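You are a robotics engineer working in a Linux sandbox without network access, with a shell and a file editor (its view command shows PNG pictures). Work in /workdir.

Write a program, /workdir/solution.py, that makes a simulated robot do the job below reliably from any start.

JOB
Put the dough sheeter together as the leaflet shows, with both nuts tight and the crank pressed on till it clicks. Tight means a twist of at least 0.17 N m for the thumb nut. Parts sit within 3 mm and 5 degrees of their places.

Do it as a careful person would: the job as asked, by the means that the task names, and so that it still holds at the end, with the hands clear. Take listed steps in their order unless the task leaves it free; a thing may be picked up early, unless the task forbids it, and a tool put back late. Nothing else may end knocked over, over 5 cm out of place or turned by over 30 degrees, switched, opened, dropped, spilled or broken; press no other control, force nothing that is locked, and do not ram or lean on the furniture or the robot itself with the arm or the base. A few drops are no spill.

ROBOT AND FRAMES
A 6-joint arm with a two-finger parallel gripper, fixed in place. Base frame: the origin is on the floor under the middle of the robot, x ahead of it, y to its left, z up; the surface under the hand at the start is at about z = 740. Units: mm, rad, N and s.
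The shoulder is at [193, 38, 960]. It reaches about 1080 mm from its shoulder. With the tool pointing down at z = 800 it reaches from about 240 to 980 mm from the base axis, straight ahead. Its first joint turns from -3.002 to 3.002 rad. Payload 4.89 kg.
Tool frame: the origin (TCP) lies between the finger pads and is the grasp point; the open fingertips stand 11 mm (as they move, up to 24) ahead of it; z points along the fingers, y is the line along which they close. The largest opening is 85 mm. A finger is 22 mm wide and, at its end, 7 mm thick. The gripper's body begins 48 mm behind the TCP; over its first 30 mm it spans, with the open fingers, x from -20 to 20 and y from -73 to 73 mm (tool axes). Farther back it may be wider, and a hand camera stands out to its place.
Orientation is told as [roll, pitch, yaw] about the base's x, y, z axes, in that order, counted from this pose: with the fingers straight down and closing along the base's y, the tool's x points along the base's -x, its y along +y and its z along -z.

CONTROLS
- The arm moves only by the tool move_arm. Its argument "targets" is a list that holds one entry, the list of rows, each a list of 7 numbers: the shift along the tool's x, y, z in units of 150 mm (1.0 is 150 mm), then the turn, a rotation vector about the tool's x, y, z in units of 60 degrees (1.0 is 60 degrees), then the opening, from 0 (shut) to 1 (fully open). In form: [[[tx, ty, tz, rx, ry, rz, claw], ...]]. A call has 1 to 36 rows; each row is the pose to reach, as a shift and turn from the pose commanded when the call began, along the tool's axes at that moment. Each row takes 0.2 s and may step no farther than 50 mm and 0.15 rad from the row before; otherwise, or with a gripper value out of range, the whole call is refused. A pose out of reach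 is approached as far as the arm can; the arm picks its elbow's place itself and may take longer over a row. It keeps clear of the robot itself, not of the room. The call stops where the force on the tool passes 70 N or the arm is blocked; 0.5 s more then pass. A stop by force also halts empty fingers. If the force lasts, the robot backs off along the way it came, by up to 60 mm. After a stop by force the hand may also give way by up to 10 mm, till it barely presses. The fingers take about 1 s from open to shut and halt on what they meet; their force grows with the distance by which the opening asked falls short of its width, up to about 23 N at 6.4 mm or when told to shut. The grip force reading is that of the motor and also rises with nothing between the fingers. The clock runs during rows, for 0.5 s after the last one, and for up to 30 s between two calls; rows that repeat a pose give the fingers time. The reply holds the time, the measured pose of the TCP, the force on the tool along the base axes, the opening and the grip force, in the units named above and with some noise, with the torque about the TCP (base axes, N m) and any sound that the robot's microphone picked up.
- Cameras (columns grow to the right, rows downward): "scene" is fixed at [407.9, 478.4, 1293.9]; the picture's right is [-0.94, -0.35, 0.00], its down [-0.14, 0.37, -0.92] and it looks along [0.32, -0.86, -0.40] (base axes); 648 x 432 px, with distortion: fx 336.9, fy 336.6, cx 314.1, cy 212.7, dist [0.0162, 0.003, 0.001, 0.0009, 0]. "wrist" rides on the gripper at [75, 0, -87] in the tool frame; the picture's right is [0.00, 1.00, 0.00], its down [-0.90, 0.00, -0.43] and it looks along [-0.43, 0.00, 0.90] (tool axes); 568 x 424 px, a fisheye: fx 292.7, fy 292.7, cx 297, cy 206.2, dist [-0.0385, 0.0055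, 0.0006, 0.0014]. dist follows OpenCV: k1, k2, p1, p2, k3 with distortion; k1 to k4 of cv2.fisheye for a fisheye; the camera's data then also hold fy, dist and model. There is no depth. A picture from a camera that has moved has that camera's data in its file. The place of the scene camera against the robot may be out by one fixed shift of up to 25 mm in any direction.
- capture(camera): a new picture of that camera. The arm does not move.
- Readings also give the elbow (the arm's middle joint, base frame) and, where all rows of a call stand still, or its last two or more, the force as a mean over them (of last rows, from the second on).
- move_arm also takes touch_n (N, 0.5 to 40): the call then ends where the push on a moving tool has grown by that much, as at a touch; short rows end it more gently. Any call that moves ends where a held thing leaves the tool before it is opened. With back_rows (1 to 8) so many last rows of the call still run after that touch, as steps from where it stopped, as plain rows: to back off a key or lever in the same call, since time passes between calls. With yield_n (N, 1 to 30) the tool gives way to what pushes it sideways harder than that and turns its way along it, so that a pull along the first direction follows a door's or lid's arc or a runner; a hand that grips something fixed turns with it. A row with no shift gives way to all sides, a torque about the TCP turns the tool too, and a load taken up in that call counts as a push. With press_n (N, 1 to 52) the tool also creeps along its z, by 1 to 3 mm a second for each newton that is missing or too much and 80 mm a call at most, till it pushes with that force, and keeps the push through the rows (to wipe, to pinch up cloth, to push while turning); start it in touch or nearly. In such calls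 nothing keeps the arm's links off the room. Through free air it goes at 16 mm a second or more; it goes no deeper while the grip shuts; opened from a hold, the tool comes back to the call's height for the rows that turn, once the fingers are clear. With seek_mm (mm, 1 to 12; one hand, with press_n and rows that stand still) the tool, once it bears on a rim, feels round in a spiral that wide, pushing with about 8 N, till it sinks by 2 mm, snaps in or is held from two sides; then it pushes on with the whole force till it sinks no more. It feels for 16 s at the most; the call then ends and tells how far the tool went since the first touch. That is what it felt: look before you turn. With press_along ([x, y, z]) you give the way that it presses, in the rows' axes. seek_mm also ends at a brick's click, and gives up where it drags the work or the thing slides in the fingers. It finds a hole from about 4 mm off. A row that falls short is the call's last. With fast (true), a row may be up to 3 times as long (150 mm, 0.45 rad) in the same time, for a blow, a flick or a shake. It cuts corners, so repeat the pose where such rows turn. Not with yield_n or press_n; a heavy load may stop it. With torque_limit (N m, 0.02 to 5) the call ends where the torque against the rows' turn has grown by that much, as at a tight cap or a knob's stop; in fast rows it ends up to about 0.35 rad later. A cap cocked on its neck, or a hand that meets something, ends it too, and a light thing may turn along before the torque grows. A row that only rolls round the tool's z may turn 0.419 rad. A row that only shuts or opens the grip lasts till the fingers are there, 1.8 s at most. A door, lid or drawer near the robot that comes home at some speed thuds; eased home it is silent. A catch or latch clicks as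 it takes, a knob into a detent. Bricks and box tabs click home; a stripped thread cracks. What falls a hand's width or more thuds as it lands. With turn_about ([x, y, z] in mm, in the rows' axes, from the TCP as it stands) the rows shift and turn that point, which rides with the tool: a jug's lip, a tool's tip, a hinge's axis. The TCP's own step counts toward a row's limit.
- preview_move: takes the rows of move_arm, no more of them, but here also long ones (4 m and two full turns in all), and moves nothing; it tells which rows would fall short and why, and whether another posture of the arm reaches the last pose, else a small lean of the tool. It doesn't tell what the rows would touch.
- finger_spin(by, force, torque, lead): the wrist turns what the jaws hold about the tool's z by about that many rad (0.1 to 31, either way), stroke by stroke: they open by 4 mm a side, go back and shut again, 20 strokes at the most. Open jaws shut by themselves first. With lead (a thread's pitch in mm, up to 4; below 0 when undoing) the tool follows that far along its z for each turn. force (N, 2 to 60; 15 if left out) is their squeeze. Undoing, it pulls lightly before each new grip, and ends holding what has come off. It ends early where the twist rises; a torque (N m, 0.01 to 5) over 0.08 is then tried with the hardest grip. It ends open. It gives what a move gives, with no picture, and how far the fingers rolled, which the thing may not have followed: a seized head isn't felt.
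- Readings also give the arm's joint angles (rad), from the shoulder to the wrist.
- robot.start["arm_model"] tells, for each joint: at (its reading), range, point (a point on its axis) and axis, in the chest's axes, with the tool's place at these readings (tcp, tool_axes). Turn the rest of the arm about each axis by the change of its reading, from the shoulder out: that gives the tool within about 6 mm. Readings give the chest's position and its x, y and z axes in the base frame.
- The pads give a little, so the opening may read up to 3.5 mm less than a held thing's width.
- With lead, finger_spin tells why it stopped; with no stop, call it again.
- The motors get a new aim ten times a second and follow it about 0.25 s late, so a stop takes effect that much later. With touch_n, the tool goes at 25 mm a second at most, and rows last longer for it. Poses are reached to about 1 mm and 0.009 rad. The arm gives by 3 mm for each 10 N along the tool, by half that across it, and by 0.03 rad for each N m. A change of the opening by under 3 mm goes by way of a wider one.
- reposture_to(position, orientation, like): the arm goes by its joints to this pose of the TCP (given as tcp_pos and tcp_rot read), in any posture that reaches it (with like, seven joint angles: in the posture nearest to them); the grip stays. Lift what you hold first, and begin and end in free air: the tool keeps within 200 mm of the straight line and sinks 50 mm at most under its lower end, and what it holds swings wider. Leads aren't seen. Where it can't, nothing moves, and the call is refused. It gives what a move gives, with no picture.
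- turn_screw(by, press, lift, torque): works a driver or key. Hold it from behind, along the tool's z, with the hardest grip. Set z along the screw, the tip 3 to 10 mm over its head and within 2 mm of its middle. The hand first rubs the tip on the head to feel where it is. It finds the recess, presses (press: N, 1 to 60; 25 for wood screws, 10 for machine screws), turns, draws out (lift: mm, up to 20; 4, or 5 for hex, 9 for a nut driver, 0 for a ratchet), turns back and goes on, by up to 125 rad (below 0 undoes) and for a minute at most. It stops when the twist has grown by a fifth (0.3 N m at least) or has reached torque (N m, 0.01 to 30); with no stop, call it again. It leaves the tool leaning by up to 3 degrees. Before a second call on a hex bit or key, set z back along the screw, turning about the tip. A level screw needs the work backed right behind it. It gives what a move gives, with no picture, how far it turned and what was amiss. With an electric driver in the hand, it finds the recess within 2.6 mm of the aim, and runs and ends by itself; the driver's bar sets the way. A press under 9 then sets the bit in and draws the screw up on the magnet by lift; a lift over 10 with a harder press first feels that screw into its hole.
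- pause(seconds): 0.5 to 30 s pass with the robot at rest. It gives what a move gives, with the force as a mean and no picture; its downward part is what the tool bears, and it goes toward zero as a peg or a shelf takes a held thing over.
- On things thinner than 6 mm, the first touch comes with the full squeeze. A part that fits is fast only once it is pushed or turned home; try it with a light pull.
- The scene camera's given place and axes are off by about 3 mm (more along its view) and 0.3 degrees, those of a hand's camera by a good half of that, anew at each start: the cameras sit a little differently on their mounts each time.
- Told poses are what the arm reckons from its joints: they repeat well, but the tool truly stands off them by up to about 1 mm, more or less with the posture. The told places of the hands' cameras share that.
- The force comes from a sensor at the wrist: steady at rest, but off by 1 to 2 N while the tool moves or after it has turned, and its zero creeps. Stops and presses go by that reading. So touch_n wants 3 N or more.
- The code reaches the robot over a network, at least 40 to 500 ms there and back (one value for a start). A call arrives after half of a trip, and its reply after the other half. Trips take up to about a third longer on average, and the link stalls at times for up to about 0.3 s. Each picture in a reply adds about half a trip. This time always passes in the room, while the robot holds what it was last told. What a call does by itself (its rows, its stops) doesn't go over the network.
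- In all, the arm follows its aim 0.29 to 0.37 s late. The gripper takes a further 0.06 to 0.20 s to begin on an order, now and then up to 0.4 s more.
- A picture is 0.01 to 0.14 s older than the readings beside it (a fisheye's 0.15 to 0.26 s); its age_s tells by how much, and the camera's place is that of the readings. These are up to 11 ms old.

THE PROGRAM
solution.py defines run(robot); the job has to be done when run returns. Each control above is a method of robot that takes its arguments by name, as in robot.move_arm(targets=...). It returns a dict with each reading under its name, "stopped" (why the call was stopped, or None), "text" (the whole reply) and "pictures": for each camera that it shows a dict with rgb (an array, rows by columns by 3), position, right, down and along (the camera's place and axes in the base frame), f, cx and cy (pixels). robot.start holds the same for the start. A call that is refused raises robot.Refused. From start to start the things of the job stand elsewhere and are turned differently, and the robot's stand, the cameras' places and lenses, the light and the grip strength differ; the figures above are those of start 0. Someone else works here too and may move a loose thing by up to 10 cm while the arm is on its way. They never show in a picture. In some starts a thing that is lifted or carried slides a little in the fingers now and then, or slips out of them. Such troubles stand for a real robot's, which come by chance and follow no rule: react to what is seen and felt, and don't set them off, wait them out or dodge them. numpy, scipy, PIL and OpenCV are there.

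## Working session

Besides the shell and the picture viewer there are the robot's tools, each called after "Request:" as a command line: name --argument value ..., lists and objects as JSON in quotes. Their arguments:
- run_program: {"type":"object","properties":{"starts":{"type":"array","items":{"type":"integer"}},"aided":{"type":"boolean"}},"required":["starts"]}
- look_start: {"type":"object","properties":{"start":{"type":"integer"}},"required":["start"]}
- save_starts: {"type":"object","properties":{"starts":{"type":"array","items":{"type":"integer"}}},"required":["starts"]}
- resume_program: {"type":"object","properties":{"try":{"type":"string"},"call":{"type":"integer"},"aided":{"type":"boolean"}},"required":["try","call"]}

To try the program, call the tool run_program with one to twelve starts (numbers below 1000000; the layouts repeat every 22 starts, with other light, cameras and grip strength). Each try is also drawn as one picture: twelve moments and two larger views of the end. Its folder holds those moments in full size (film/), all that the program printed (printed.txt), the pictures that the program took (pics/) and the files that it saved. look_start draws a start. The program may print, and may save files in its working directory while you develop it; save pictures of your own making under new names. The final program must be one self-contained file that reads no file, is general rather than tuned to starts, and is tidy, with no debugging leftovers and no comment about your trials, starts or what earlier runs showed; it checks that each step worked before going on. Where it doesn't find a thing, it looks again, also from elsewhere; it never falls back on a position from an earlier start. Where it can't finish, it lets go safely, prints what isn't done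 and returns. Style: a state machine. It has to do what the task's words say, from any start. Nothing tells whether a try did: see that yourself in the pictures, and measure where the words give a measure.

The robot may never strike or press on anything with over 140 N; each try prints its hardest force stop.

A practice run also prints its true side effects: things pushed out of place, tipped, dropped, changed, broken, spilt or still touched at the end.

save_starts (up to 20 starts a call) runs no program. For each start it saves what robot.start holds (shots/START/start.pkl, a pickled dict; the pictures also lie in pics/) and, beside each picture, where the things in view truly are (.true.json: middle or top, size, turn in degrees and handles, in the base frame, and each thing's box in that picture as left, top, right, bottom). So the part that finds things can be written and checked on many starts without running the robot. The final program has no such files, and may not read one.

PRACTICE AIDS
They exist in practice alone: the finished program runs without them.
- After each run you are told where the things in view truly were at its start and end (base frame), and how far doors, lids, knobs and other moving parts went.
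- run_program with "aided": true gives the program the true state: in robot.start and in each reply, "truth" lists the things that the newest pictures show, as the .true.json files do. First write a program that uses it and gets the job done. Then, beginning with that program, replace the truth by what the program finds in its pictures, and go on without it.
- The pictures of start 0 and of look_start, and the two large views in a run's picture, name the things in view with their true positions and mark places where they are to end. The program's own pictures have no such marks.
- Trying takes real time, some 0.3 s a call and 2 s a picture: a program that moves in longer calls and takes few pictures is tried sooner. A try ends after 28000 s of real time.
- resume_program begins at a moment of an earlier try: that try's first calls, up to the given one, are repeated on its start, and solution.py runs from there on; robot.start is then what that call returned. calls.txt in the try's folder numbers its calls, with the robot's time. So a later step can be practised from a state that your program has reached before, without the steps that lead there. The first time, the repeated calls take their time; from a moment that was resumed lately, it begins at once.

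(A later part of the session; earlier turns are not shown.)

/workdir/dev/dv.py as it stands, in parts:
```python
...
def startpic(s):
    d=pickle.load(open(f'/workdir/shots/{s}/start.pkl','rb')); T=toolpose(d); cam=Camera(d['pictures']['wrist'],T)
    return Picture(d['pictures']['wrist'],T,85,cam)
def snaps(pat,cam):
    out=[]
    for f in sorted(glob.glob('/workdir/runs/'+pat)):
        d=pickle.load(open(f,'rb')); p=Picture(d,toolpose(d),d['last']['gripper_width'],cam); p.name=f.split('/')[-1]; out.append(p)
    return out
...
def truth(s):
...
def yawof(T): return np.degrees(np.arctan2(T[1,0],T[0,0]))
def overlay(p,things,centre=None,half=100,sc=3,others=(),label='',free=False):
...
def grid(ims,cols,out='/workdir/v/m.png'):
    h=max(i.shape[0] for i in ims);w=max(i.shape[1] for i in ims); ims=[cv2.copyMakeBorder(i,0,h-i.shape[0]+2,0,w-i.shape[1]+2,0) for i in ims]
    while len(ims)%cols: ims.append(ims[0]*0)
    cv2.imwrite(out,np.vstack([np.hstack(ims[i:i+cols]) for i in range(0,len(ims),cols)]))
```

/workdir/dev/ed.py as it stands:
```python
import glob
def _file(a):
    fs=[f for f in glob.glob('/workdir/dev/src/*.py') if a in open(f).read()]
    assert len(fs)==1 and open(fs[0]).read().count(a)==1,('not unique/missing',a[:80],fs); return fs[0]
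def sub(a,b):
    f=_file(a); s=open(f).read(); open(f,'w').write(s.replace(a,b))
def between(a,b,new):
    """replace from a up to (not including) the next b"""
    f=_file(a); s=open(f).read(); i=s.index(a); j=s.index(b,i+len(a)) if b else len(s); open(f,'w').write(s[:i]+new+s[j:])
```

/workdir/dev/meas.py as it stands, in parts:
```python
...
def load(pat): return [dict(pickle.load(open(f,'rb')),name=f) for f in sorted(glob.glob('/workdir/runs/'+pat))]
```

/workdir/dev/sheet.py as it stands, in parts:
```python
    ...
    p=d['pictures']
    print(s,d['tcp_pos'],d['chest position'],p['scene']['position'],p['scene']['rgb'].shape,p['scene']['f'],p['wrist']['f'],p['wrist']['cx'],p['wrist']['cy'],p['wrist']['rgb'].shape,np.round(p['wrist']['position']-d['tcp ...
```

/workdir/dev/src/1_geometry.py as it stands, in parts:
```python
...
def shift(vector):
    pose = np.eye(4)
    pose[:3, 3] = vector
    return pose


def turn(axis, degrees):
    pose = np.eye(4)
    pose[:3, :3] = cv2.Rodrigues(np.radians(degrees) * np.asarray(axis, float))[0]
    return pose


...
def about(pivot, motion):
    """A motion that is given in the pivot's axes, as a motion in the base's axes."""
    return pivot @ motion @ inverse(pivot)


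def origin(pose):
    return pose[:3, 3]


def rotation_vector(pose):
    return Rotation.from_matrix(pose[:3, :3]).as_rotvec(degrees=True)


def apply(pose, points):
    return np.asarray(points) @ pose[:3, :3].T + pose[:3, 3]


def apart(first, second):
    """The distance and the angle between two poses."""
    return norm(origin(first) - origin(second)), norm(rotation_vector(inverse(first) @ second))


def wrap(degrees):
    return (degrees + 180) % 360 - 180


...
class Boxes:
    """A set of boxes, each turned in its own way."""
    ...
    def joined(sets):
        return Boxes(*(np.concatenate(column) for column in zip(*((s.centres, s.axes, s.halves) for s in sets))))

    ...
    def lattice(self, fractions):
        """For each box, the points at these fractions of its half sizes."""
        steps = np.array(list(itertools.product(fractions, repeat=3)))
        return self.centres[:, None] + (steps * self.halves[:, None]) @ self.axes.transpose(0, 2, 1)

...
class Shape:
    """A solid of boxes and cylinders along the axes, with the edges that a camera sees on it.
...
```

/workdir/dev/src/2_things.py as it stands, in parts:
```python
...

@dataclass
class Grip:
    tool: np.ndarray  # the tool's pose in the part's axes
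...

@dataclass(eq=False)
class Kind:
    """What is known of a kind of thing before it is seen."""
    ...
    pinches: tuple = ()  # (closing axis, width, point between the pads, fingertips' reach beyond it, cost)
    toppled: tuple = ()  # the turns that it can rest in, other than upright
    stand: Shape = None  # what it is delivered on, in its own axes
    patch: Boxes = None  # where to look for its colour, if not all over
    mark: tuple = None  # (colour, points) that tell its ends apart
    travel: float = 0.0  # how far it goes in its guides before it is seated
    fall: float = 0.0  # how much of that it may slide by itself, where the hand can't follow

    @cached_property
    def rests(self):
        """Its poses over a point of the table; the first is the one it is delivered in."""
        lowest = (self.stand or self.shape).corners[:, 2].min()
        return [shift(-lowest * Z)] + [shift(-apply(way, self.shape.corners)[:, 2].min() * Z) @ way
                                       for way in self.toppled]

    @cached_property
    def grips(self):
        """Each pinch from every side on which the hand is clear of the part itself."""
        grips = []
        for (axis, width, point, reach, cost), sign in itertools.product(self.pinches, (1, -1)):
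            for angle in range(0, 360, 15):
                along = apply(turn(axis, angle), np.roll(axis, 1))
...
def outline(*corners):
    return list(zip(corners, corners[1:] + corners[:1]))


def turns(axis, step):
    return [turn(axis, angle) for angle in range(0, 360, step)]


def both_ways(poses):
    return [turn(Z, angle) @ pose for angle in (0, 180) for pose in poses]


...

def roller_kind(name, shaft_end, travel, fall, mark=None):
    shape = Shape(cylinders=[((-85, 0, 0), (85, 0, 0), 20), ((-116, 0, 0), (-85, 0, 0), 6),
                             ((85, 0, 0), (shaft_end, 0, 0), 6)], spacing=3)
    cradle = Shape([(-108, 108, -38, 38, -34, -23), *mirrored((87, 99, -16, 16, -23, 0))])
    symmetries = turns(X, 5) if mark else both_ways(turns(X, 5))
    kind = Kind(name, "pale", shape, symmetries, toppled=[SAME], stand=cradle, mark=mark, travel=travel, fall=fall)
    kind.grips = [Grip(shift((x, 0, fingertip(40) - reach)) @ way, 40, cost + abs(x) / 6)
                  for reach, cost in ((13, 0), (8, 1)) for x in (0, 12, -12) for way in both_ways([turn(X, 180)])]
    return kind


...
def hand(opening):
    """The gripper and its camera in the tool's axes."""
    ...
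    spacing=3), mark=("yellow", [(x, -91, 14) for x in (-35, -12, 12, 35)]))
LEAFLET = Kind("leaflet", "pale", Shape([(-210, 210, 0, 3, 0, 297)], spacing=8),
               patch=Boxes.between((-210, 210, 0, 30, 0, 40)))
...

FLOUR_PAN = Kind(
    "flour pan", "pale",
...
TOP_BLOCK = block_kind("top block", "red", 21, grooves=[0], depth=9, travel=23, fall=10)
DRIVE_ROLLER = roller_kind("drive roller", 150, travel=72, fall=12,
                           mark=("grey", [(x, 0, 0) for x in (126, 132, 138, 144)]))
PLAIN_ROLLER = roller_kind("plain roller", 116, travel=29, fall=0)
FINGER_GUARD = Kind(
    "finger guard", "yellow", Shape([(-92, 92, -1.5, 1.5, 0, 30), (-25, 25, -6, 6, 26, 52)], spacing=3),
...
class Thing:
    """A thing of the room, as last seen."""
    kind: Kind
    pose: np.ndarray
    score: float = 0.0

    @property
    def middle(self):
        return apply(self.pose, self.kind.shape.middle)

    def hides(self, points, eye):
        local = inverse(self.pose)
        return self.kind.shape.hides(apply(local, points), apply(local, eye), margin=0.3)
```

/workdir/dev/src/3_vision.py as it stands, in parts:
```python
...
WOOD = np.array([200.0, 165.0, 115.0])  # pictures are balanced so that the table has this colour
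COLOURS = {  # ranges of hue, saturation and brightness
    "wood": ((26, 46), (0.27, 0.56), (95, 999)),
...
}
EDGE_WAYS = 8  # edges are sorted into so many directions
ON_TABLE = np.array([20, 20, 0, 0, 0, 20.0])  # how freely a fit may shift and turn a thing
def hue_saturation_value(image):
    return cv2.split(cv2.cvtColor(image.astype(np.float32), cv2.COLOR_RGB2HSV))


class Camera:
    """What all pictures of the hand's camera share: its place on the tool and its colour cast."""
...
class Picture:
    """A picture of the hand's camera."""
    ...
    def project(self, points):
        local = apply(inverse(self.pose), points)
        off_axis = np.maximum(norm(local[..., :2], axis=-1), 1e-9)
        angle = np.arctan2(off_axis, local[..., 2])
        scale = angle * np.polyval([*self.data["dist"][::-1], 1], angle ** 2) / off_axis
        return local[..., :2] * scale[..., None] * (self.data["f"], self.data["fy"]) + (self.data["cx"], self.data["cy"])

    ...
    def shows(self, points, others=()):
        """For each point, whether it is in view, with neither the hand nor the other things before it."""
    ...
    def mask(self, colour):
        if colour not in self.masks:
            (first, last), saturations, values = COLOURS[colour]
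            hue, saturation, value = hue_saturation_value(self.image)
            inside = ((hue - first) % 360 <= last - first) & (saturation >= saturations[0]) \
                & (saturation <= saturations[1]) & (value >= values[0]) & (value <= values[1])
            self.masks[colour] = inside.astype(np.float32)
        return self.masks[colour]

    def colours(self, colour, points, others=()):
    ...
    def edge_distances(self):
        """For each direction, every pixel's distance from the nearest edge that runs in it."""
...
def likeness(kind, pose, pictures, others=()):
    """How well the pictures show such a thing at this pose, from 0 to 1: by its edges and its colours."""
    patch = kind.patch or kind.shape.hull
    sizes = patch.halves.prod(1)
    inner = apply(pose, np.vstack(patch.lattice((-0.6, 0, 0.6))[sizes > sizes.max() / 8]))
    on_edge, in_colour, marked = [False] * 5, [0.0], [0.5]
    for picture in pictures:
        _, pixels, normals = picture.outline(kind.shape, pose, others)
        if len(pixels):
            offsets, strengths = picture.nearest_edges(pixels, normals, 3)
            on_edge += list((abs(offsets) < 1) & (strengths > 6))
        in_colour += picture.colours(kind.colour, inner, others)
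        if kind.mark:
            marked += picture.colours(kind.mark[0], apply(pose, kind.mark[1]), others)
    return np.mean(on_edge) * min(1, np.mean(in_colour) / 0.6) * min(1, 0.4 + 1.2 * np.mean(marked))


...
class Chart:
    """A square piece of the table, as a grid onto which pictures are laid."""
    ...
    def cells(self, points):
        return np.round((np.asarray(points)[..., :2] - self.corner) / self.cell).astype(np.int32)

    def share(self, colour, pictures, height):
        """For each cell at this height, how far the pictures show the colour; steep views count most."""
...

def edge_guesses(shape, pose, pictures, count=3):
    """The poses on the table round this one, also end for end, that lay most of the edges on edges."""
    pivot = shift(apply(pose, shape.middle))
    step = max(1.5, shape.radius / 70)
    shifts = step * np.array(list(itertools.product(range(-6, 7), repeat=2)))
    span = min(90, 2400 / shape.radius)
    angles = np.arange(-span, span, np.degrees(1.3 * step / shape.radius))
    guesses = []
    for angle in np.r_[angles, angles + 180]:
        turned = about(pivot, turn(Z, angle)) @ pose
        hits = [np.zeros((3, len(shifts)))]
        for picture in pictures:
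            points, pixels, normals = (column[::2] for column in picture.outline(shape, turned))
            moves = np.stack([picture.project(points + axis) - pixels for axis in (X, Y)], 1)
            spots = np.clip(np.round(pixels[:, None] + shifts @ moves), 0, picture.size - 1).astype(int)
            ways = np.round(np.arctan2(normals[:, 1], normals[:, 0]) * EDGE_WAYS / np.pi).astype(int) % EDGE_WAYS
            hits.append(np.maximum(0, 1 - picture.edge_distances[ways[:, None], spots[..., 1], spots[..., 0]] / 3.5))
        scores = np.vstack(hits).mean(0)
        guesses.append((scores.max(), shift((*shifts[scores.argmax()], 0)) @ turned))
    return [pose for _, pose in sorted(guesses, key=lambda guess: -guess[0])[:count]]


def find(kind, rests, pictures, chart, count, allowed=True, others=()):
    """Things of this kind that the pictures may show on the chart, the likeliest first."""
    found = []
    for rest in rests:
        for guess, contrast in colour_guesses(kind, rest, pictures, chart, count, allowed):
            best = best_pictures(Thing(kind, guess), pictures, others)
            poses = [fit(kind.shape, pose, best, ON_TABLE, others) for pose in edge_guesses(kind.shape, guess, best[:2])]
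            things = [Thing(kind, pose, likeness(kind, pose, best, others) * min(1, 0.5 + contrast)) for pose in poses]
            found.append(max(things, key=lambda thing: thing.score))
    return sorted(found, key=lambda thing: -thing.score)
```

View /workdir/v/m.png

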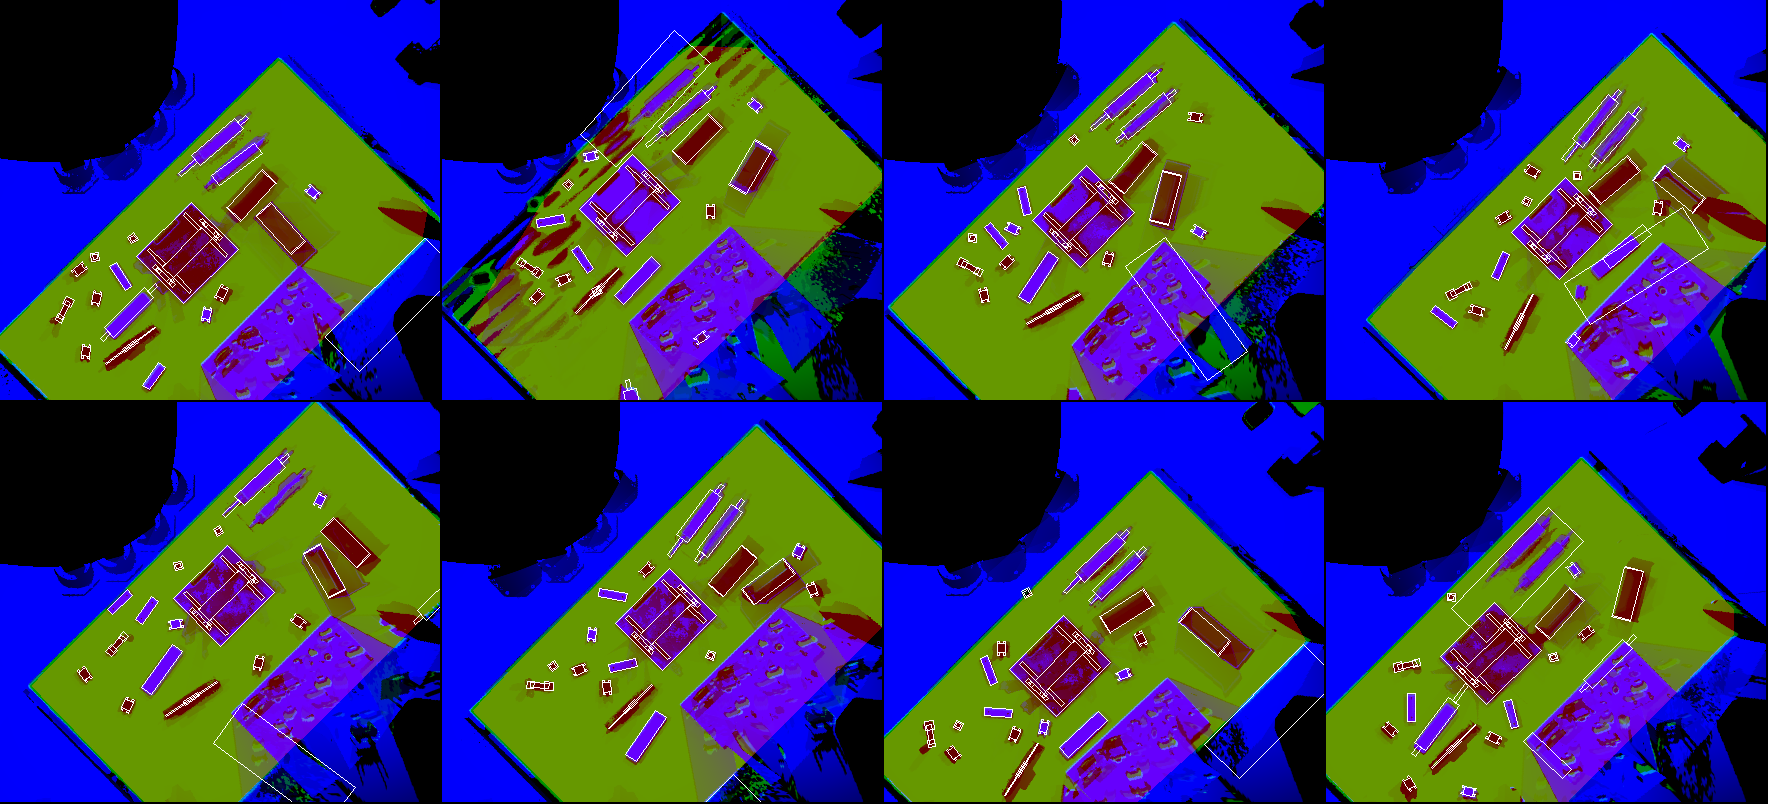

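```bash
cd /workdir/dev && python - <<'E'
from ed import *
between('COLOURS = {','EDGE_WAYS','''ANY_HUE = (-180, 180)
COLOURS = {  # ranges of hue, saturation and brightness
    "wood": [((26, 46), (0.27, 0.56), (85, 999)), ((26, 62), (0.2, 0.45), (190, 999))],
    "pale": [((-20, 80), (0, 0.25), (85, 999)), (ANY_HUE, (0, 0.12), (150, 999))],
    "grey": [(ANY_HUE, (0, 0.27), (0, 999))],
    "dark": [(ANY_HUE, (0, 0.36), (0, 125))],
    "teal": [((130, 212), (0.1, 1), (15, 999))],
    "blue": [((208, 250), (0.3, 1), (30, 999))],
    "green": [((75, 140), (0.28, 1), (20, 999))],
    "red": [((-20, 14), (0.42, 1), (40, 999))],
    "orange": [((14, 31), (0.6, 1), (70, 999)), ((14, 36), (0.52, 1), (195, 999))],
    "yellow": [((32, 65), (0.54, 1), (50, 999))],
}
''')
between('''            (first, last), saturations, values''','        return self.masks[colour]','''            hue, saturation, value = hue_saturation_value(self.image)
            inside = [((hue - first) % 360 <= last - first) & (weakest <= saturation) & (saturation <= strongest)
                      & (darkest <= value) & (value <= brightest)
                      for (first, last), (weakest, strongest), (darkest, brightest) in COLOURS[colour]]
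            self.masks[colour] = np.any(inside, axis=0).astype(np.float32)
''')
between('LEAFLET = Kind','FLOUR_PAN = ','''LEAFLET_LEAN = shift(2 * Z) @ turn(X, -29)
LEAFLET = Kind("leaflet", "pale", Shape([(-210, 210, 0, 1, 0, 297)], spacing=8),
               patch=Boxes.between((-210, 210, 0, 120, 0, 2)).at(inverse(LEAFLET_LEAN)),
               stand=Shape([(-220, 220, -8, 150, 0, 310)]))
LEAFLET.rests = [LEAFLET_LEAN]

''')
sub('def roller_kind(name, shaft_end, travel, fall, mark=None):','def roller_kind(name, shaft_end, bare, travel, fall):')
sub('''    symmetries = turns(X, 5) if mark else both_ways(turns(X, 5))
    kind = Kind(name, "pale", shape, symmetries, toppled=[SAME], stand=cradle, mark=mark, travel=travel, fall=fall)''','''    symmetries = turns(X, 5) if shaft_end > 116 else both_ways(turns(X, 5))
    kind = Kind(name, "pale", shape, symmetries, toppled=[SAME], stand=cradle,
                mark=("grey", [(x, 0, 0) for x in bare]), travel=travel, fall=fall)''')
between('DRIVE_ROLLER = ','FINGER_GUARD','''DRIVE_ROLLER = roller_kind("drive roller", 150, bare=(124, 130, 136, 142), travel=72, fall=12)
PLAIN_ROLLER = roller_kind("plain roller", 116, bare=(-109, -102, 102, 109), travel=29, fall=0)
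''')
sub('min(1, 0.4 + 1.2 * np.mean(marked))','min(1, 0.3 + np.mean(marked))')
between('def edge_guesses','def find(','''def edge_guesses(shape, pose, pictures, pivot, span, count=2):
    """The poses that lay most edges on edges, of those shifted in the pivot's xy plane and turned about its z."""
    step = max(1.5, shape.radius / 70)
    shifts = step * np.array(list(itertools.product(range(-6, 7), repeat=2)))
    guesses = []
    for angle in np.linspace(-span, span, 1 + 2 * round(np.radians(span) * shape.radius / (1.3 * step))):
        turned = about(pivot, turn(Z, angle)) @ pose
        hits = [np.zeros((3, len(shifts)))]
        for picture in pictures:
            points, pixels, normals = (column[::2] for column in picture.outline(shape, turned))
            moves = np.stack([picture.project(points + axis) - pixels for axis in pivot[:3, :2].T], 1)
            spots = np.clip(np.round(pixels[:, None] + shifts @ moves), 0, picture.size - 1).astype(int)
            ways = np.round(np.arctan2(normals[:, 1], normals[:, 0]) * EDGE_WAYS / np.pi).astype(int) % EDGE_WAYS
            hits.append(np.maximum(0, 1 - picture.edge_distances[ways[:, None], spots[..., 1], spots[..., 0]] / 3.5))
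        scores = np.vstack(hits).mean(0)
        guesses.append((scores.max(), shift(pivot[:3, :2] @ shifts[scores.argmax()]) @ turned))
    return [pose for _, pose in sorted(guesses, key=lambda guess: -guess[0])[:count]]


''')
between('            poses = [fit(kind.shape, pose, best, ON_TABLE','            things = ','''            pivot, span = shift(apply(guess, kind.shape.middle)), min(90, 2200 / kind.shape.radius)
            ends = [guess] if kind.reversible(rest) else [guess, about(pivot, turn(Z, 180)) @ guess]
            poses = [fit(kind.shape, pose, best, ON_TABLE, others)
                     for end in ends for pose in edge_guesses(kind.shape, end, best[:2], pivot, span)]
''')
sub('''    @cached_property
    def grips(self):''','''    def reversible(self, rest):
        """Whether, resting so, it looks the same end for end."""
        return any(np.allclose((turn(Z, 180) @ rest)[:3, :3], (rest @ way)[:3, :3]) for way in self.symmetries)

    @cached_property
    def grips(self):''')
sub('''@dataclass
class Grip:''','''@dataclass(eq=False)
class Grip:''')
sub('''    score: float = 0.0

''','''    score: float = 0.0
    handled: bool = False  # once it has been in the hand, it may rest in any way

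''')
sub('''    def hides(self, points, eye):
        local''','''    @property
    def hull(self):
        return self.kind.shape.hull.at(self.pose)

    def hides(self, points, eye):
        local''')
import pickle,numpy as np
print({tuple(np.round(pickle.load(open(f'/workdir/shots/{s}/start.pkl','rb'))['chest position'])) for s in range(24)})
E
cat > src/4_arm.py <<'E'
# ---------------------------------------------------------------------------------------- the arm

SHOULDER = np.array([60.0, 0.0, 960.0])  # where the first two axes cross
UPPER_ARM, FOREARM, SIDE_STEP, WRIST_STEP, WRIST_TO_TCP = 425, 392, 134, 100, 242
WIDEST = 85.0
DOWN = turn(Y, 180)  # the tool at roll, pitch and yaw 0


class Trouble(Exception):
    """A step didn't go as it should."""


def bearing(point):
    """A point's direction and distance from the arm's first axis."""
    x, y = point[:2] - SHOULDER[:2]
    return np.degrees(np.arctan2(y, x)), np.hypot(x, y)


def at_bearing(direction, distance, height):
    return apply(turn(Z, direction), (distance, 0, height)) + SHOULDER * (1, 1, 0)


def lean(tool):
    """How far the fingers point away from straight down."""
    return np.degrees(np.arccos(np.clip(-tool[2, 2], -1, 1)))


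def yaw_and_lean(tool):
    """The tool's turn about the vertical, counted on from the way the arm points, and the turn that is left."""
    _, _, z, w = Rotation.from_matrix((tool @ DOWN)[:3, :3]).as_quat()
    direction, distance = bearing(origin(tool))
    heading = direction - np.degrees(np.arcsin(min(1, SIDE_STEP / distance)))
    yaw = heading + wrap(np.degrees(2 * np.arctan2(z, w)) - heading)
    return np.r_[yaw, rotation_vector(turn(Z, -yaw) @ tool @ DOWN)]


def arm_links(tool):
    """The wrist and the forearm at this pose of the tool, or None if the arm doesn't reach it."""
    wrist = origin(tool) - WRIST_TO_TCP * tool[:3, 2]
    direction, distance = bearing(wrist)
    if distance < 260:
        return None
    ahead, left = turn(Z, direction - np.degrees(np.arcsin(SIDE_STEP / distance)))[:3, :2].T
    out = np.cross(tool[:3, 2], left)
    if norm(out) < 0.3:
        return None
    out /= norm(out)
    knuckle = wrist - WRIST_STEP * out - SIDE_STEP * left
    span = knuckle - SHOULDER
    if norm(span) > UPPER_ARM + FOREARM - 4 or out @ tool[:3, 0] > np.cos(np.radians(14)):
        return None
    bend = np.arccos((UPPER_ARM ** 2 + span @ span - FOREARM ** 2) / (2 * UPPER_ARM * norm(span)))
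    rise = np.arctan2(span[2], span @ ahead) + bend
    to_elbow = (SHOULDER + UPPER_ARM * (np.cos(rise) * ahead + np.sin(rise) * Z) - knuckle) / FOREARM
    axes = [np.c_[along, left, np.cross(along, left)] for along in (out, out, to_elbow)]
    return Boxes(np.array([wrist, wrist - 80 * out, knuckle + 30 * left, knuckle + 200 * to_elbow]),
                 np.array([tool[:3, :3], *axes]), np.array([(46, 46, 70), (85, 46, 46), (46, 95, 46), (200, 50, 50)]))


def within_reach(tool):
    """The pose, drawn in toward the robot as far as is needed to reach it."""
    inward = -apply(turn(Z, bearing(origin(tool))[0]), X)
    poses = (shift(inward * way) @ tool for way in range(0, 300, 4))
    return next((pose for pose in poses if arm_links(pose)), tool)


def straight(start, goal, step=30.0):
    """The poses on the straight way to the goal."""
    distance, angle = apart(start, goal)
    way, spin = origin(goal) - origin(start), rotation_vector(inverse(start) @ goal)
    shares = np.linspace(0, 1, 2 + int(max(distance / step, angle / 7)))[1:]
    return [shift(share * way) @ start @ turn(spin, share) for share in shares]


def swing(start, goal):
    """The poses on a way round the robot that starts and ends gently and never winds the wrist up."""
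    first, last = (np.r_[bearing(origin(pose)), pose[2, 3], yaw_and_lean(pose)] for pose in (start, goal))
    change = last - first
    distance = norm([np.radians(change[0]) * max(first[1], last[1]), *change[1:3]])
    count = 1 + int(max(distance / 38, norm(change[3:]) / 7))
    speeds = np.convolve(np.ones(count), np.ones(3))
    places = first + np.outer(np.cumsum(speeds) / speeds.sum(), change)
    return [within_reach(shift(at_bearing(*p[:3])) @ turn(Z, p[3]) @ turn(p[4:], 1) @ DOWN) for p in places]


class Arm:
    """The robot's controls, in terms of poses in the base frame."""

    def __init__(self, robot):
        self.robot = robot
        self.reply = robot.start
        self.opening = WIDEST
        self.camera = Camera(robot.start["pictures"]["wrist"], self.tool)

    @property
    def tool(self):
        tool = shift(self.reply["tcp_pos"])
        tool[:3, :3] = Rotation.from_euler("xyz", self.reply["tcp_rot"]).as_matrix()
        return tool @ DOWN

    @property
    def width(self):
        return self.reply["gripper_width"]

    @property
    def force(self):
        return np.array(self.reply["wrist_force"])

    def call(self, control, **arguments):
        """Uses a control that moves the robot; tells why it stopped, if it did."""
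        try:
            self.reply = getattr(self.robot, control)(**arguments)
        except self.robot.Refused as refusal:
            raise Trouble(f"{control} was refused: {refusal}") from refusal
        return self.reply["stopped"]

    def follow(self, poses, **options):
        """Runs through the poses; tells why it stopped short, if it did."""
        poses = list(poses)
        while poses:
            from_here = inverse(self.tool)
            rows = []
            while poses and len(rows) < 36 and (not rows or norm(rows[-1][3:6]) < 2.7):
                pose = from_here @ poses.pop(0)
                rows.append([*origin(pose) / 150, *rotation_vector(pose) / 60, self.opening / WIDEST])
            if self.call("move_arm", targets=[np.array(rows).tolist()], **options):
                break
        return self.reply["stopped"]

    def go(self, poses):
        """Runs through poses in free air and comes to rest."""
        steps = [pose for a, b in zip([self.tool, *poses], poses) for pose in straight(a, b, 45)]
        if self.follow(steps + steps[-1:]):
            raise Trouble(self.reply["stopped"])

    def move(self, goal, step=25.0):
        self.go(straight(self.tool, goal, step))

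    def settle(self, goal):
        """Moves to a pose near by, and corrects what the arm is off."""
        for _ in range(4):
            distance, angle = apart(self.tool, goal)
            if distance < 0.2 and angle < 0.12:
                return
            self.move(goal)

    def feel(self, goal, force, step):
        """Moves straight on until something pushes back; tells whether something did."""
        return bool(self.follow(straight(self.tool, goal, step), touch_n=force))

    def set_opening(self, opening):
        self.opening = min(opening, WIDEST)
        self.follow([self.tool] * 3)

    def picture(self):
        return Picture(self.robot.capture(camera="wrist")["pictures"]["wrist"], self.tool, self.width, self.camera)


E
cat > src/5_room.py <<'E'
# --------------------------------------------------------------------------------------- the room

SEARCH_ORDER = [DRIVE_ROLLER, PLAIN_ROLLER, FEED_TABLE, TAKE_OFF_TABLE, FINGER_GUARD, FLOUR_PAN, CAP_BAR,
                GAP_BLOCK, TOP_BLOCK, BED_BLOCK, CRANK, THUMB_NUT]  # large things first: small ones fit into them
SEEN = 0.42  # the likeness from which a thing counts as seen


def table_outline(chart, pictures):
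    """The corners of the wooden top, as far as the pictures show it."""
    wood = (chart.share("wood", pictures, TABLE_TOP) > 0.6).astype(np.uint8)
    wood = cv2.morphologyEx(wood, cv2.MORPH_OPEN, np.ones((7, 7)))
    patches = cv2.findContours(wood, cv2.RETR_EXTERNAL, cv2.CHAIN_APPROX_SIMPLE)[0]
    if not patches:
        raise Trouble("the table isn't in view")
    return cv2.boxPoints(cv2.minAreaRect(max(patches, key=cv2.contourArea))) * chart.cell + chart.corner


class Room:
    """What has been seen of the table and the things on it."""

    def __init__(self):
        self.height = TABLE_TOP
        self.corners = None
        self.frame = None
        self.leaflet = []
        self.loose = []
        self.fitted = {}  # step: thing
        self.stands = {}  # kind: boxes

    def things(self, without=None):
        return [t for t in (self.frame, *self.leaflet, *self.fitted.values(), *self.loose) if t and t is not without]

    def seat(self, step):
        return self.frame.pose @ step.seat

    def obstacles(self, without=None, floor=0.0):
        table = Boxes.between((-1500, 1500, -1500, 1500, 0, self.height + floor))
        return Boxes.joined([table, *self.stands.values(), *(thing.hull for thing in self.things(without))])

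    def tallest_loose(self):
        return max([apply(t.pose, t.kind.shape.corners)[:, 2].max() - self.height for t in self.loose], default=0)

    def chart(self):
        return Chart(self.corners.mean(0), np.ptp(self.corners, axis=0).max() / 2)

    def room_around(self, chart, without=None, stands=False):
        """For each cell, how far it is from the table's edge and from the things on it."""
        free = np.zeros(chart.places.shape[:2], np.uint8)
        cv2.fillConvexPoly(free, chart.cells(self.corners), 1)
        for boxes in [thing.hull for thing in self.things(without)] + [b for k, b in self.stands.items()
                                                                       if stands or k is LEAFLET]:
            for corners in boxes.lattice((-1, 1)):
                cv2.fillConvexPoly(free, cv2.convexHull(chart.cells(corners)), 0)
        return cv2.distanceTransform(free, cv2.DIST_L2, 3).clip(0, 999) * chart.cell

    def free_spot(self, thing):
        """A point of the table in easy reach with room for the thing and the hand."""
        chart = self.chart()
        room = np.minimum(self.room_around(chart, thing, stands=True), thing.kind.shape.radius + 85)
        strain = np.maximum(abs(norm(chart.places - SHOULDER[:2], axis=2) - 650) - 130, 0)
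        worth = room - strain - 0.04 * norm(chart.places - thing.middle[:2], axis=2)
        return np.r_[chart.places[np.unravel_index(worth.argmax(), worth.shape)], self.height]

    def search(self, kind, pictures, chart, count, toppled=False, without=None, room=5):
        rests = [shift(self.height * Z) @ rest for rest in kind.rests[:None if toppled else 1]]
        return find(kind, rests, pictures, chart, count, self.room_around(chart, without) > room, self.things(without))

    def note_stand(self, thing):
        if thing.kind.stand and not thing.handled:
            self.stands[thing.kind] = thing.kind.stand.hull.at(thing.pose)

    def find_frame(self, pictures):
        self.corners = table_outline(Chart(SHOULDER, 1500, cell=5), pictures)
        frames = self.search(FRAME, pictures, self.chart(), 4, without=self.frame, room=60)
        if not frames or frames[0].score < SEEN:
            raise Trouble("the frame isn't in view")
        self.frame = frames[0]
        if not self.leaflet:
            self.leaflet = [t for t in self.search(LEAFLET, pictures, self.chart(), 3, room=50)[:1] if t.score > 0.2]
            for leaflet in self.leaflet:
                self.note_stand(leaflet)

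    def find_loose(self, wanted, pictures, handled):
        """Looks all over the table for so many things of each kind; the handled kinds may have toppled."""
        self.loose = []
        for kind in sorted(SEARCH_ORDER, key=lambda kind: kind in handled):
            count = wanted.count(kind)
            found = self.search(kind, pictures, self.chart(), count + 2, kind in handled) if count else []
            for thing in found:
                twins = [other for other in self.loose if other.kind is kind]
                if thing.score > 0.8 * SEEN and len(twins) < count \
                        and all(norm(thing.middle - twin.middle) > 22 for twin in twins):
                    thing.handled = kind in handled
                    self.loose.append(thing)
                    self.note_stand(thing)

    def find_again(self, thing, pictures):
        """Looks for a thing round the place where it was; tells whether it is there."""
        kind, others = thing.kind, self.things(thing)
        pose = fit(kind.shape, thing.pose, pictures, ON_TABLE, others)
        found = self.search(kind, pictures, Chart(thing.middle, 130 + kind.shape.radius), 2, thing.handled, thing)
        poses = [pose] + [guess.pose for guess in found if guess.score > 0.8 * SEEN]
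        scores = [likeness(kind, pose, pictures, others) for pose in poses]
        if max(scores) > SEEN:
            thing.pose, thing.score = poses[np.argmax(scores)], max(scores)
            self.note_stand(thing)
        return max(scores) > SEEN

    def refresh(self, picture, centre, without=None):
        """Follows those loose things near the centre that the picture shows to have been moved."""
        for thing in self.loose:
            others = self.things(thing)
            if thing is not without and norm(thing.middle - centre) < 170 + thing.kind.shape.radius \
                    and picture.shows(apply(thing.pose, thing.kind.shape.corners), others).mean() > 0.7 \
                    and likeness(thing.kind, thing.pose, [picture], others) < 0.6 * thing.score:
                self.find_again(thing, [picture])


E
cat > src/6_planner.py <<'E'
# --------------------------------------------------------------------------------------- planning

BACK_OFF = 45  # how far from a grip the hand stands before and after it


def clearance(tool, opening, obstacles, load=None):
    """The least gap between the obstacles and the hand, the arm and the load (in the tool's axes)."""
    links = arm_links(tool)
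    if not links:
        return -np.inf
    return Boxes.joined([links, *(boxes.at(tool) for boxes in (hand(opening), load) if boxes)]).gap(obstacles)


def route(start, goal, opening, obstacles, load):
    """A way up, over and down to the goal, no higher than is needed to pass over everything."""
    lowest = max(start[2, 3], goal[2, 3])
    for height in np.arange(lowest, max(lowest, TABLE_TOP + 360) + 1, 20):
        up, over = (within_reach(shift((height - pose[2, 3]) * Z) @ pose) for pose in (start, goal))
        across = swing(up, over)
        if all(clearance(pose, opening, obstacles, load) > 16 for pose in [up, *across]):
            break
    return [*straight(start, up), *across, *straight(over, goal)]


@dataclass
class Hold:
    """The hand on a part at one place."""
    cost: float
    tool: np.ndarray
    part: np.ndarray
    opening: float  # of the fingers, as they come or go
    fall: float = 0.0  # how far short of that place the hand has to stop


def cheapest(options):
    return min(filter(None, options), key=lambda option: option.cost, default=None)


def hold_at(grip, poses, obstacles, steepest=70, plays=(16, 9, 5), most_fall=0.0):
    """The best way to have this grip on a part that is at any one of the poses, or None."""
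    def strain(tool):
        return lean(tool) / 20 + abs(yaw_and_lean(tool)[0] - bearing(origin(tool))[0]) / 200

    def gap(tool, opening):
        yield clearance(tool, grip.width, obstacles)
        for way in (0, BACK_OFF / 2, BACK_OFF):
            yield clearance(tool @ shift(-way * Z), opening, obstacles)
        yield clearance(shift(20 * Z) @ tool, grip.width, obstacles)
        yield clearance(within_reach(shift(90 * Z) @ tool @ shift(-BACK_OFF * Z)), opening, obstacles)

    best = None
    ways = [(strain(pose @ grip.tool), pose) for pose in poses if lean(pose @ grip.tool) <= steepest]
    for (cost, pose), fall, play in itertools.product(sorted(ways, key=lambda way: way[0]),
                                                      np.arange(0, most_fall + 0.1), plays):
        cost += fall / 4 + 8 / play
        if best and cost >= best.cost:
            continue
        tool = shift(fall * Z) @ pose @ grip.tool
        if all(each > 1.2 for each in gap(tool, grip.width + play)):
            best = Hold(cost, tool, pose, grip.width + play, fall)
    return best


def hold_in_seat(kind, grip, seat, obstacles):
    steepest = 6 if kind is THUMB_NUT else 62 if kind in (CRANK, DRIVE_ROLLER) else 47
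    return hold_at(grip, [seat @ way for way in kind.alike], obstacles, steepest, (9, 5), kind.fall)


@dataclass
class Plan:
    cost: float
    grip: Grip
    pick: Hold
    put: Hold
    final: bool  # whether the part goes to its seat, or to the table for a new grip


def plan_moves(thing, seat, room):
    """The first pick and put on the cheapest way to the seat, with new grips on the table if need be."""
    kind, obstacles = thing.kind, room.obstacles(thing)
    picks = {grip: hold_at(grip, [thing.pose @ way for way in kind.alike], obstacles) for grip in kind.grips}
    picks = {grip: pick for grip, pick in picks.items() if pick}
    puts = {grip: hold_in_seat(kind, grip, seat, obstacles) for grip in picks}
    direct = cheapest(Plan(grip.cost + picks[grip].cost + put.cost, grip, picks[grip], put, True)
                      for grip, put in puts.items() if put)
    if direct or not picks:
        return direct

    spot = shift(room.free_spot(thing))
    rests = [shift(-apply(rest, kind.shape.middle) * (1, 1, 0)) @ rest for rest in kind.rests[bool(kind.stand):]]
    stops = [{grip: hold_at(grip, [spot @ heading @ rest], obstacles, 62, (16,)) for grip in kind.grips}
             for rest in rests for heading in turns(Z, 45)]
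    puts = {grip: hold_in_seat(kind, grip, seat, obstacles) for grip in kind.grips}
    to_go = {grip: grip.cost + put.cost for grip, put in puts.items() if put}
    for _ in range(3):
        options = []
        for holds in stops:
            onward = [hold.cost + to_go[grip] for grip, hold in holds.items() if hold and grip in to_go]
            options += [(grip, hold, grip.cost + hold.cost + min(onward)) for grip, hold in holds.items()
                        if hold and onward]
        relay = cheapest(Plan(picks[grip].cost + cost, grip, picks[grip], put, False)
                         for grip, put, cost in options if grip in picks)
        if relay:
            return relay
        for grip, _, cost in options:
            to_go[grip] = min(cost, to_go.get(grip, np.inf))
    return None


def viewpoint(target, yaw, slant, distance, tilt, camera):
    """The tool's pose that puts the camera so far from the target and so many degrees off the vertical."""
    eye = target + apply(turn(Z, yaw) @ turn(Y, -slant), distance * Z)
    return shift(eye) @ turn(Z, yaw) @ turn(Y, -tilt) @ DOWN @ shift(-origin(camera.mount))


E
python - <<'E'
import sys; sys.path.insert(0,'/workdir/dev')
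from ed import *
sub('''    def reversible(self, rest):''','''    @cached_property
    def alike(self):
        """The motions that leave it as it is: its symmetries, about its middle."""
        return [about(shift(self.shape.middle), way) for way in self.symmetries]

    def reversible(self, rest):''')
E
cat > t2.py <<'E'
from dv import *
for s in map(int,sys.argv[1:]):
    p0=startpic(s); A=snaps(f'009_start{s}/snap*.pkl',p0.camera); P=A[:8]; T=truth(s); t0=time.time(); m0=p0.camera.mount
    r=Room(); r.find_frame(P)
    r.frame.pose=fit(FRAME.shape,r.frame.pose,A,(9,9,2,.3,.3,3),reaches=(5,4,3,2,2,1.5,1.5),mount_freedom=(2,2,3,.3,.3,.3))
    d=inverse(m0)@p0.camera.mount; r.height=r.frame.pose[2,3]
    L=inverse(r.frame.pose)@r.leaflet[0].pose
    print('start',s,'frame %.2f'%likeness(FRAME,r.frame.pose,P),origin(r.frame.pose),'mount',origin(d),rotation_vector(d),'leaflet',origin(L)[:2].round(),round(yawof(L)),'%.2f'%r.leaflet[0].score)
    r.find_loose([x.kind for x in STEPS],P,set())
    print('  ',len(r.loose),*['%s %.2f e%.1f|'%(t.kind.name[:4],t.score,min([norm((t.middle-o.middle)[:2]) for o in T if o.kind is t.kind] or [0])) for t in r.loose],round(time.time()-t0),'s')
    pickle.dump(dict(h=r.height,c=r.corners,f=r.frame.pose,l=r.leaflet[0].pose,loose=[(t.kind.name,t.pose) for t in r.loose],mount=p0.camera.mount),open(f'/tmp/room{s}.pkl','wb'))
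E
export OMP_NUM_THREADS=1 OPENBLAS_NUM_THREADS=1; python t2.py 4 7 12 13 > /tmp/a 2>&1 & python t2.py 14 16 17 19 21 > /tmp/b 2>&1; wait; cat /tmp/a /tmp/b
```

```text
{(np.float64(-0.0), np.float64(-0.0), np.float64(960.0))}
start 4 frame 0.76 [ 424.44 -588.11  739.57] mount [ 2.26 -0.11  0.8 ] [-0.22  0.06 -0.25] leaflet [-127.  492.] -122 0.52
   17 driv 0.55 e0.4| plai 0.53 e0.8| feed 0.69 e1.4| take 0.59 e1.4| fing 0.61 e1.6| flou 0.57 e3.0| cap  0.66 e1.6| cap  0.64 e1.5| gap  0.67 e2.0| gap  0.65 e1.6| top  0.67 e1.9| top  0.67 e1.0| bed  0.64 e1.2| bed  0.62 e1.2| cran 0.67 e0.0| thum 0.75 e1.3| thum 0.72 e1.3| 30 s
Traceback (most recent call last):
  File "/workdir/dev/t2.py", line 7, in <module>
    L=inverse(r.frame.pose)@r.leaflet[0].pose
                            ~~~~~~~~~^^^
IndexError: list index out of range
start 14 frame 0.74 [ 531.38 -409.56  739.5 ] mount [ 0.31 -1.21 -0.51] [-0.21  0.04 -0.31] leaflet [ 28. 267.] 0 0.62
   17 driv 0.62 e0.9| plai 0.69 e1.8| feed 0.66 e1.6| take 0.65 e2.1| fing 0.64 e0.8| flou 0.55 e2.1| cap  0.69 e1.3| cap  0.64 e0.7| gap  0.68 e1.9| gap  0.67 e1.6| top  0.74 e1.3| top  0.69 e1.7| bed  0.68 e0.8| bed  0.68 e2.2| cran 0.36 e0.0| thum 0.57 e0.6| thum 0.55 e1.7| 29 s
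start 16 frame 0.77 [ 532.31 -481.38  740.96] mount [ 2.04  1.85 -2.84] [0.06 0.02 0.03] leaflet [-56. 212.] 0 0.67
   17 driv 0.65 e1.3| plai 0.67 e1.6| feed 0.65 e2.6| take 0.64 e1.8| fing 0.63 e2.0| flou 0.61 e3.6| cap  0.73 e1.7| cap  0.64 e1.5| gap  0.76 e2.3| gap  0.67 e2.3| top  0.73 e1.9| top  0.66 e2.3| bed  0.70 e1.5| bed  0.68 e1.9| cran 0.66 e0.0| thum 0.71 e1.6| thum 0.67 e1.7| 27 s
start 17 frame 0.75 [ 390.25 -623.15  739.76] mount [0.73 1.67 0.83] [-0.12  0.15  0.07] leaflet [  6. 242.] -2 0.61
   17 driv 0.62 e1.0| plai 0.51 e1.8| feed 0.68 e2.2| take 0.63 e1.1| fing 0.65 e0.6| flou 0.67 e3.3| cap  0.69 e1.9| cap  0.63 e1.7| gap  0.71 e1.4| gap  0.65 e1.1| top  0.75 e2.1| top  0.71 e1.6| bed  0.70 e1.7| bed  0.64 e1.9| cran 0.70 e0.0| thum 0.71 e1.8| thum 0.64 e1.5| 26 s
start 19 frame 0.75 [ 567.68 -516.16  738.68] mount [0.94 1.51 0.96] [-0.01  0.05 -0.05] leaflet [-102.  448.] 113 0.35
   17 driv 0.64 e2.1| plai 0.61 e1.7| feed 0.71 e2.1| take 0.64 e1.0| fing 0.63 e1.4| flou 0.64 e2.0| cap  0.67 e1.4| cap  0.63 e1.5| gap  0.72 e2.4| gap  0.72 e1.4| top  0.69 e2.0| top  0.69 e1.8| bed  0.71 e1.0| bed  0.69 e1.7| cran 0.68 e0.0| thum 0.70 e1.4| thum 0.65 e1.4| 26 s
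start 21 frame 0.66 [ 349.62 -588.4   740.79] mount [-6.01  3.47  3.62] [ 0.31 -0.01  0.26] leaflet [-109.  260.] -1 0.41
   17 driv 0.59 e1.9| plai 0.65 e3.4| feed 0.57 e3.9| take 0.61 e3.6| fing 0.69 e3.8| flou 0.56 e2.4| cap  0.71 e4.1| cap  0.65 e3.0| gap  0.60 e4.7| gap  0.52 e3.3| top  0.69 e3.6| top  0.66 e3.8| bed  0.66 e4.7| bed  0.54 e3.9| cran 0.63 e0.0| thum 0.69 e2.8| thum 0.58 e3.7| 29 s
```

```bash
cd /workdir/dev && cat > t3.py <<'E'
from dv import *
for s in (4,16,21):
    p0=startpic(s); A=snaps(f'009_start{s}/snap*.pkl',p0.camera); m0=p0.camera.mount
    D=np.array([np.r_[p.data['position']-apply(p.tool,[75,0,-87]),rotation_vector(inverse(m0)@Camera(p.data,p.tool).mount),p.data.get('age_s',0)] for p in A])
    print(s,D.mean(0),D.std(0),[(p.data['f'],p.data['fy'],p.data['cx'],p.data['cy']) for p in (p0,A[0])])
    R=pickle.load(open(f'/tmp/room{s}.pkl','rb')); p0.camera.mount=R['mount']
    for p in A[:24]:
        n=len(p.outline(FRAME.shape,R['f'])[0])
        if n>450:
            q=fit(FRAME.shape,R['f'],[p],(5,5,5,1,1,1)); d=inverse(R['f'])@q
            print('   ',p.name[5:14],n,origin(d),rotation_vector(d),'%.2f %.2f'%(likeness(FRAME,R['f'],[p]),likeness(FRAME,q,[p])))
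grid([overlay(p,[Thing(FRAME,R['f'])],centre=(284,212),half=284,sc=1.7,free=True) for p in (A[1],A[15])],2)
E
python t3.py
```

```text
4 [-0.2  -0.55  0.19 -0.09 -0.05 -0.06  0.17] [0.16 0.14 0.22 0.03 0.03 0.04 0.01] [(292.7, 292.7, 297.0, 206.2), (292.7, 292.7, 297.0, 206.2)]
    000_surve 691 [ 1.87  0.86 -2.11] [-0.03 -0.11 -0.18] 0.75 0.74
    001_surve 962 [ 0.85  0.28 -1.22] [-0.14  0.13 -0.04] 0.72 0.71
    002_surve 878 [ 0.39  0.18 -0.5 ] [-0.03 -0.04  0.09] 0.80 0.78
    003_surve 810 [-0.55  0.65 -1.25] [0.04 0.02 0.32] 0.78 0.80
    004_surve 568 [-0.73 -0.14 -0.13] [-0.1   0.27 -0.04] 0.56 0.57
    005_surve 694 [-0.12 -0.2  -0.03] [ 0.01  0.02 -0.02] 0.70 0.69
    006_surve 501 [ 2.7   0.35 -4.87] [ 0.3  -0.24  0.04] 0.51 0.54
    009_drive 718 [ 1.01  1.31 -0.55] [ 0.11  0.02 -0.11] 0.54 0.60
    010_plain 781 [ 0.3   0.19 -0.58] [-0.09  0.01 -0.  ] 0.68 0.69
    011_take- 636 [ 0.43  0.06 -0.7 ] [ 0.08  0.07 -0.11] 0.71 0.73
    015_thumb 928 [-0.13  0.26 -0.13] [ 0.06 -0.09 -0.06] 0.75 0.77
    016_cap.p 861 [-0.33  0.22 -0.02] [0.01 0.04 0.13] 0.75 0.76
    020_thumb 742 [-0.09  0.74 -0.58] [0.03 0.02 0.08] 0.69 0.71
    021_top.p 465 [-0.52  0.58 -0.6 ] [ 0.05 -0.04  0.05] 0.67 0.66
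    022_gap.p 544 [-0.18 -0.22 -0.34] [-0.1   0.06  0.28] 0.64 0.64
16 [-0.03  0.65  0.23  0.03 -0.01 -0.05  0.23] [0.15 0.16 0.19 0.03 0.04 0.03 0.01] [(292.7, 292.7, 297.0, 206.2), (292.7, 292.7, 297.0, 206.2)]
    000_surve 1054 [ 1.31  1.2  -3.11] [-0.04  0.03 -0.25] 0.71 0.73
    001_surve 989 [ 0.29  0.36 -0.7 ] [ 0.08 -0.1  -0.01] 0.77 0.77
    002_surve 1158 [-0.13  0.04 -0.22] [0.05 0.09 0.06] 0.82 0.82
    003_surve 881 [-1.71  1.2  -2.32] [0.02 0.2  0.22] 0.78 0.79
    005_surve 629 [0.47 0.08 0.36] [ 0.11 -0.06  0.11] 0.71 0.68
    006_surve 586 [-0.32 -0.04 -0.58] [ 0.01  0.09 -0.19] 0.62 0.66
    008_drive 735 [ 0.84  0.16 -0.01] [ 0.07 -0.22 -0.28] 0.59 0.68
    010_plain 582 [ 0.27 -0.13 -0.25] [ 0.05 -0.24 -0.14] 0.71 0.73
    013_take- 498 [0.69 0.18 0.02] [ 0.05 -0.33 -0.03] 0.51 0.55
    014_top.p 743 [-0.08  0.5  -0.55] [ 0.04 -0.05 -0.06] 0.71 0.72
    016_cap.p 683 [0.02 0.09 0.4 ] [-0.07 -0.09 -0.07] 0.76 0.78
    017_cap.p 721 [ 0.19 -0.38 -0.3 ] [-0.08 -0.04 -0.02] 0.77 0.76
    018_bed.p 789 [-0.38  0.73 -0.63] [0.02 0.17 0.21] 0.71 0.81
    021_gap.p 451 [-0.68  0.11 -0.62] [-0.06  0.07 -0.09] 0.59 0.61
    022_top.p 628 [-0.16 -0.22  0.  ] [-0.17  0.13  0.07] 0.79 0.80
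21 [ 0.05 -0.46  0.19  0.07  0.06  0.06  0.17] [0.19 0.15 0.16 0.06 0.04 0.04 0.01] [(292.7, 292.7, 297.0, 206.2), (292.7, 292.7, 297.0, 206.2)]
    000_surve 491 [ 1.09  0.09 -0.55] [ 0.01 -0.25 -0.09] 0.63 0.63
    001_surve 1166 [ 1.58  0.28 -1.31] [ 0.   -0.29 -0.13] 0.72 0.76
    002_surve 863 [0.05 0.   0.79] [0.05 0.1  0.05] 0.75 0.77
    003_surve 856 [-0.72  1.3   0.44] [ 0.27 -0.    0.16] 0.73 0.83
    004_surve 459 [ 0.15  2.07 -0.52] [ 0.7  -0.38 -0.09] 0.34 0.48
    005_surve 580 [-1.95 -0.7   0.73] [-0.53 -0.25  0.17] 0.42 0.64
    010_plain 771 [ 0.88  0.18 -0.27] [-0.07 -0.15 -0.05] 0.71 0.71
    011_drive 691 [ 0.71  0.86 -1.04] [-0.03  0.06  0.02] 0.57 0.63
    013_feed. 570 [ 0.39  0.22 -0.86] [ 0.1  -0.1   0.03] 0.54 0.57
```

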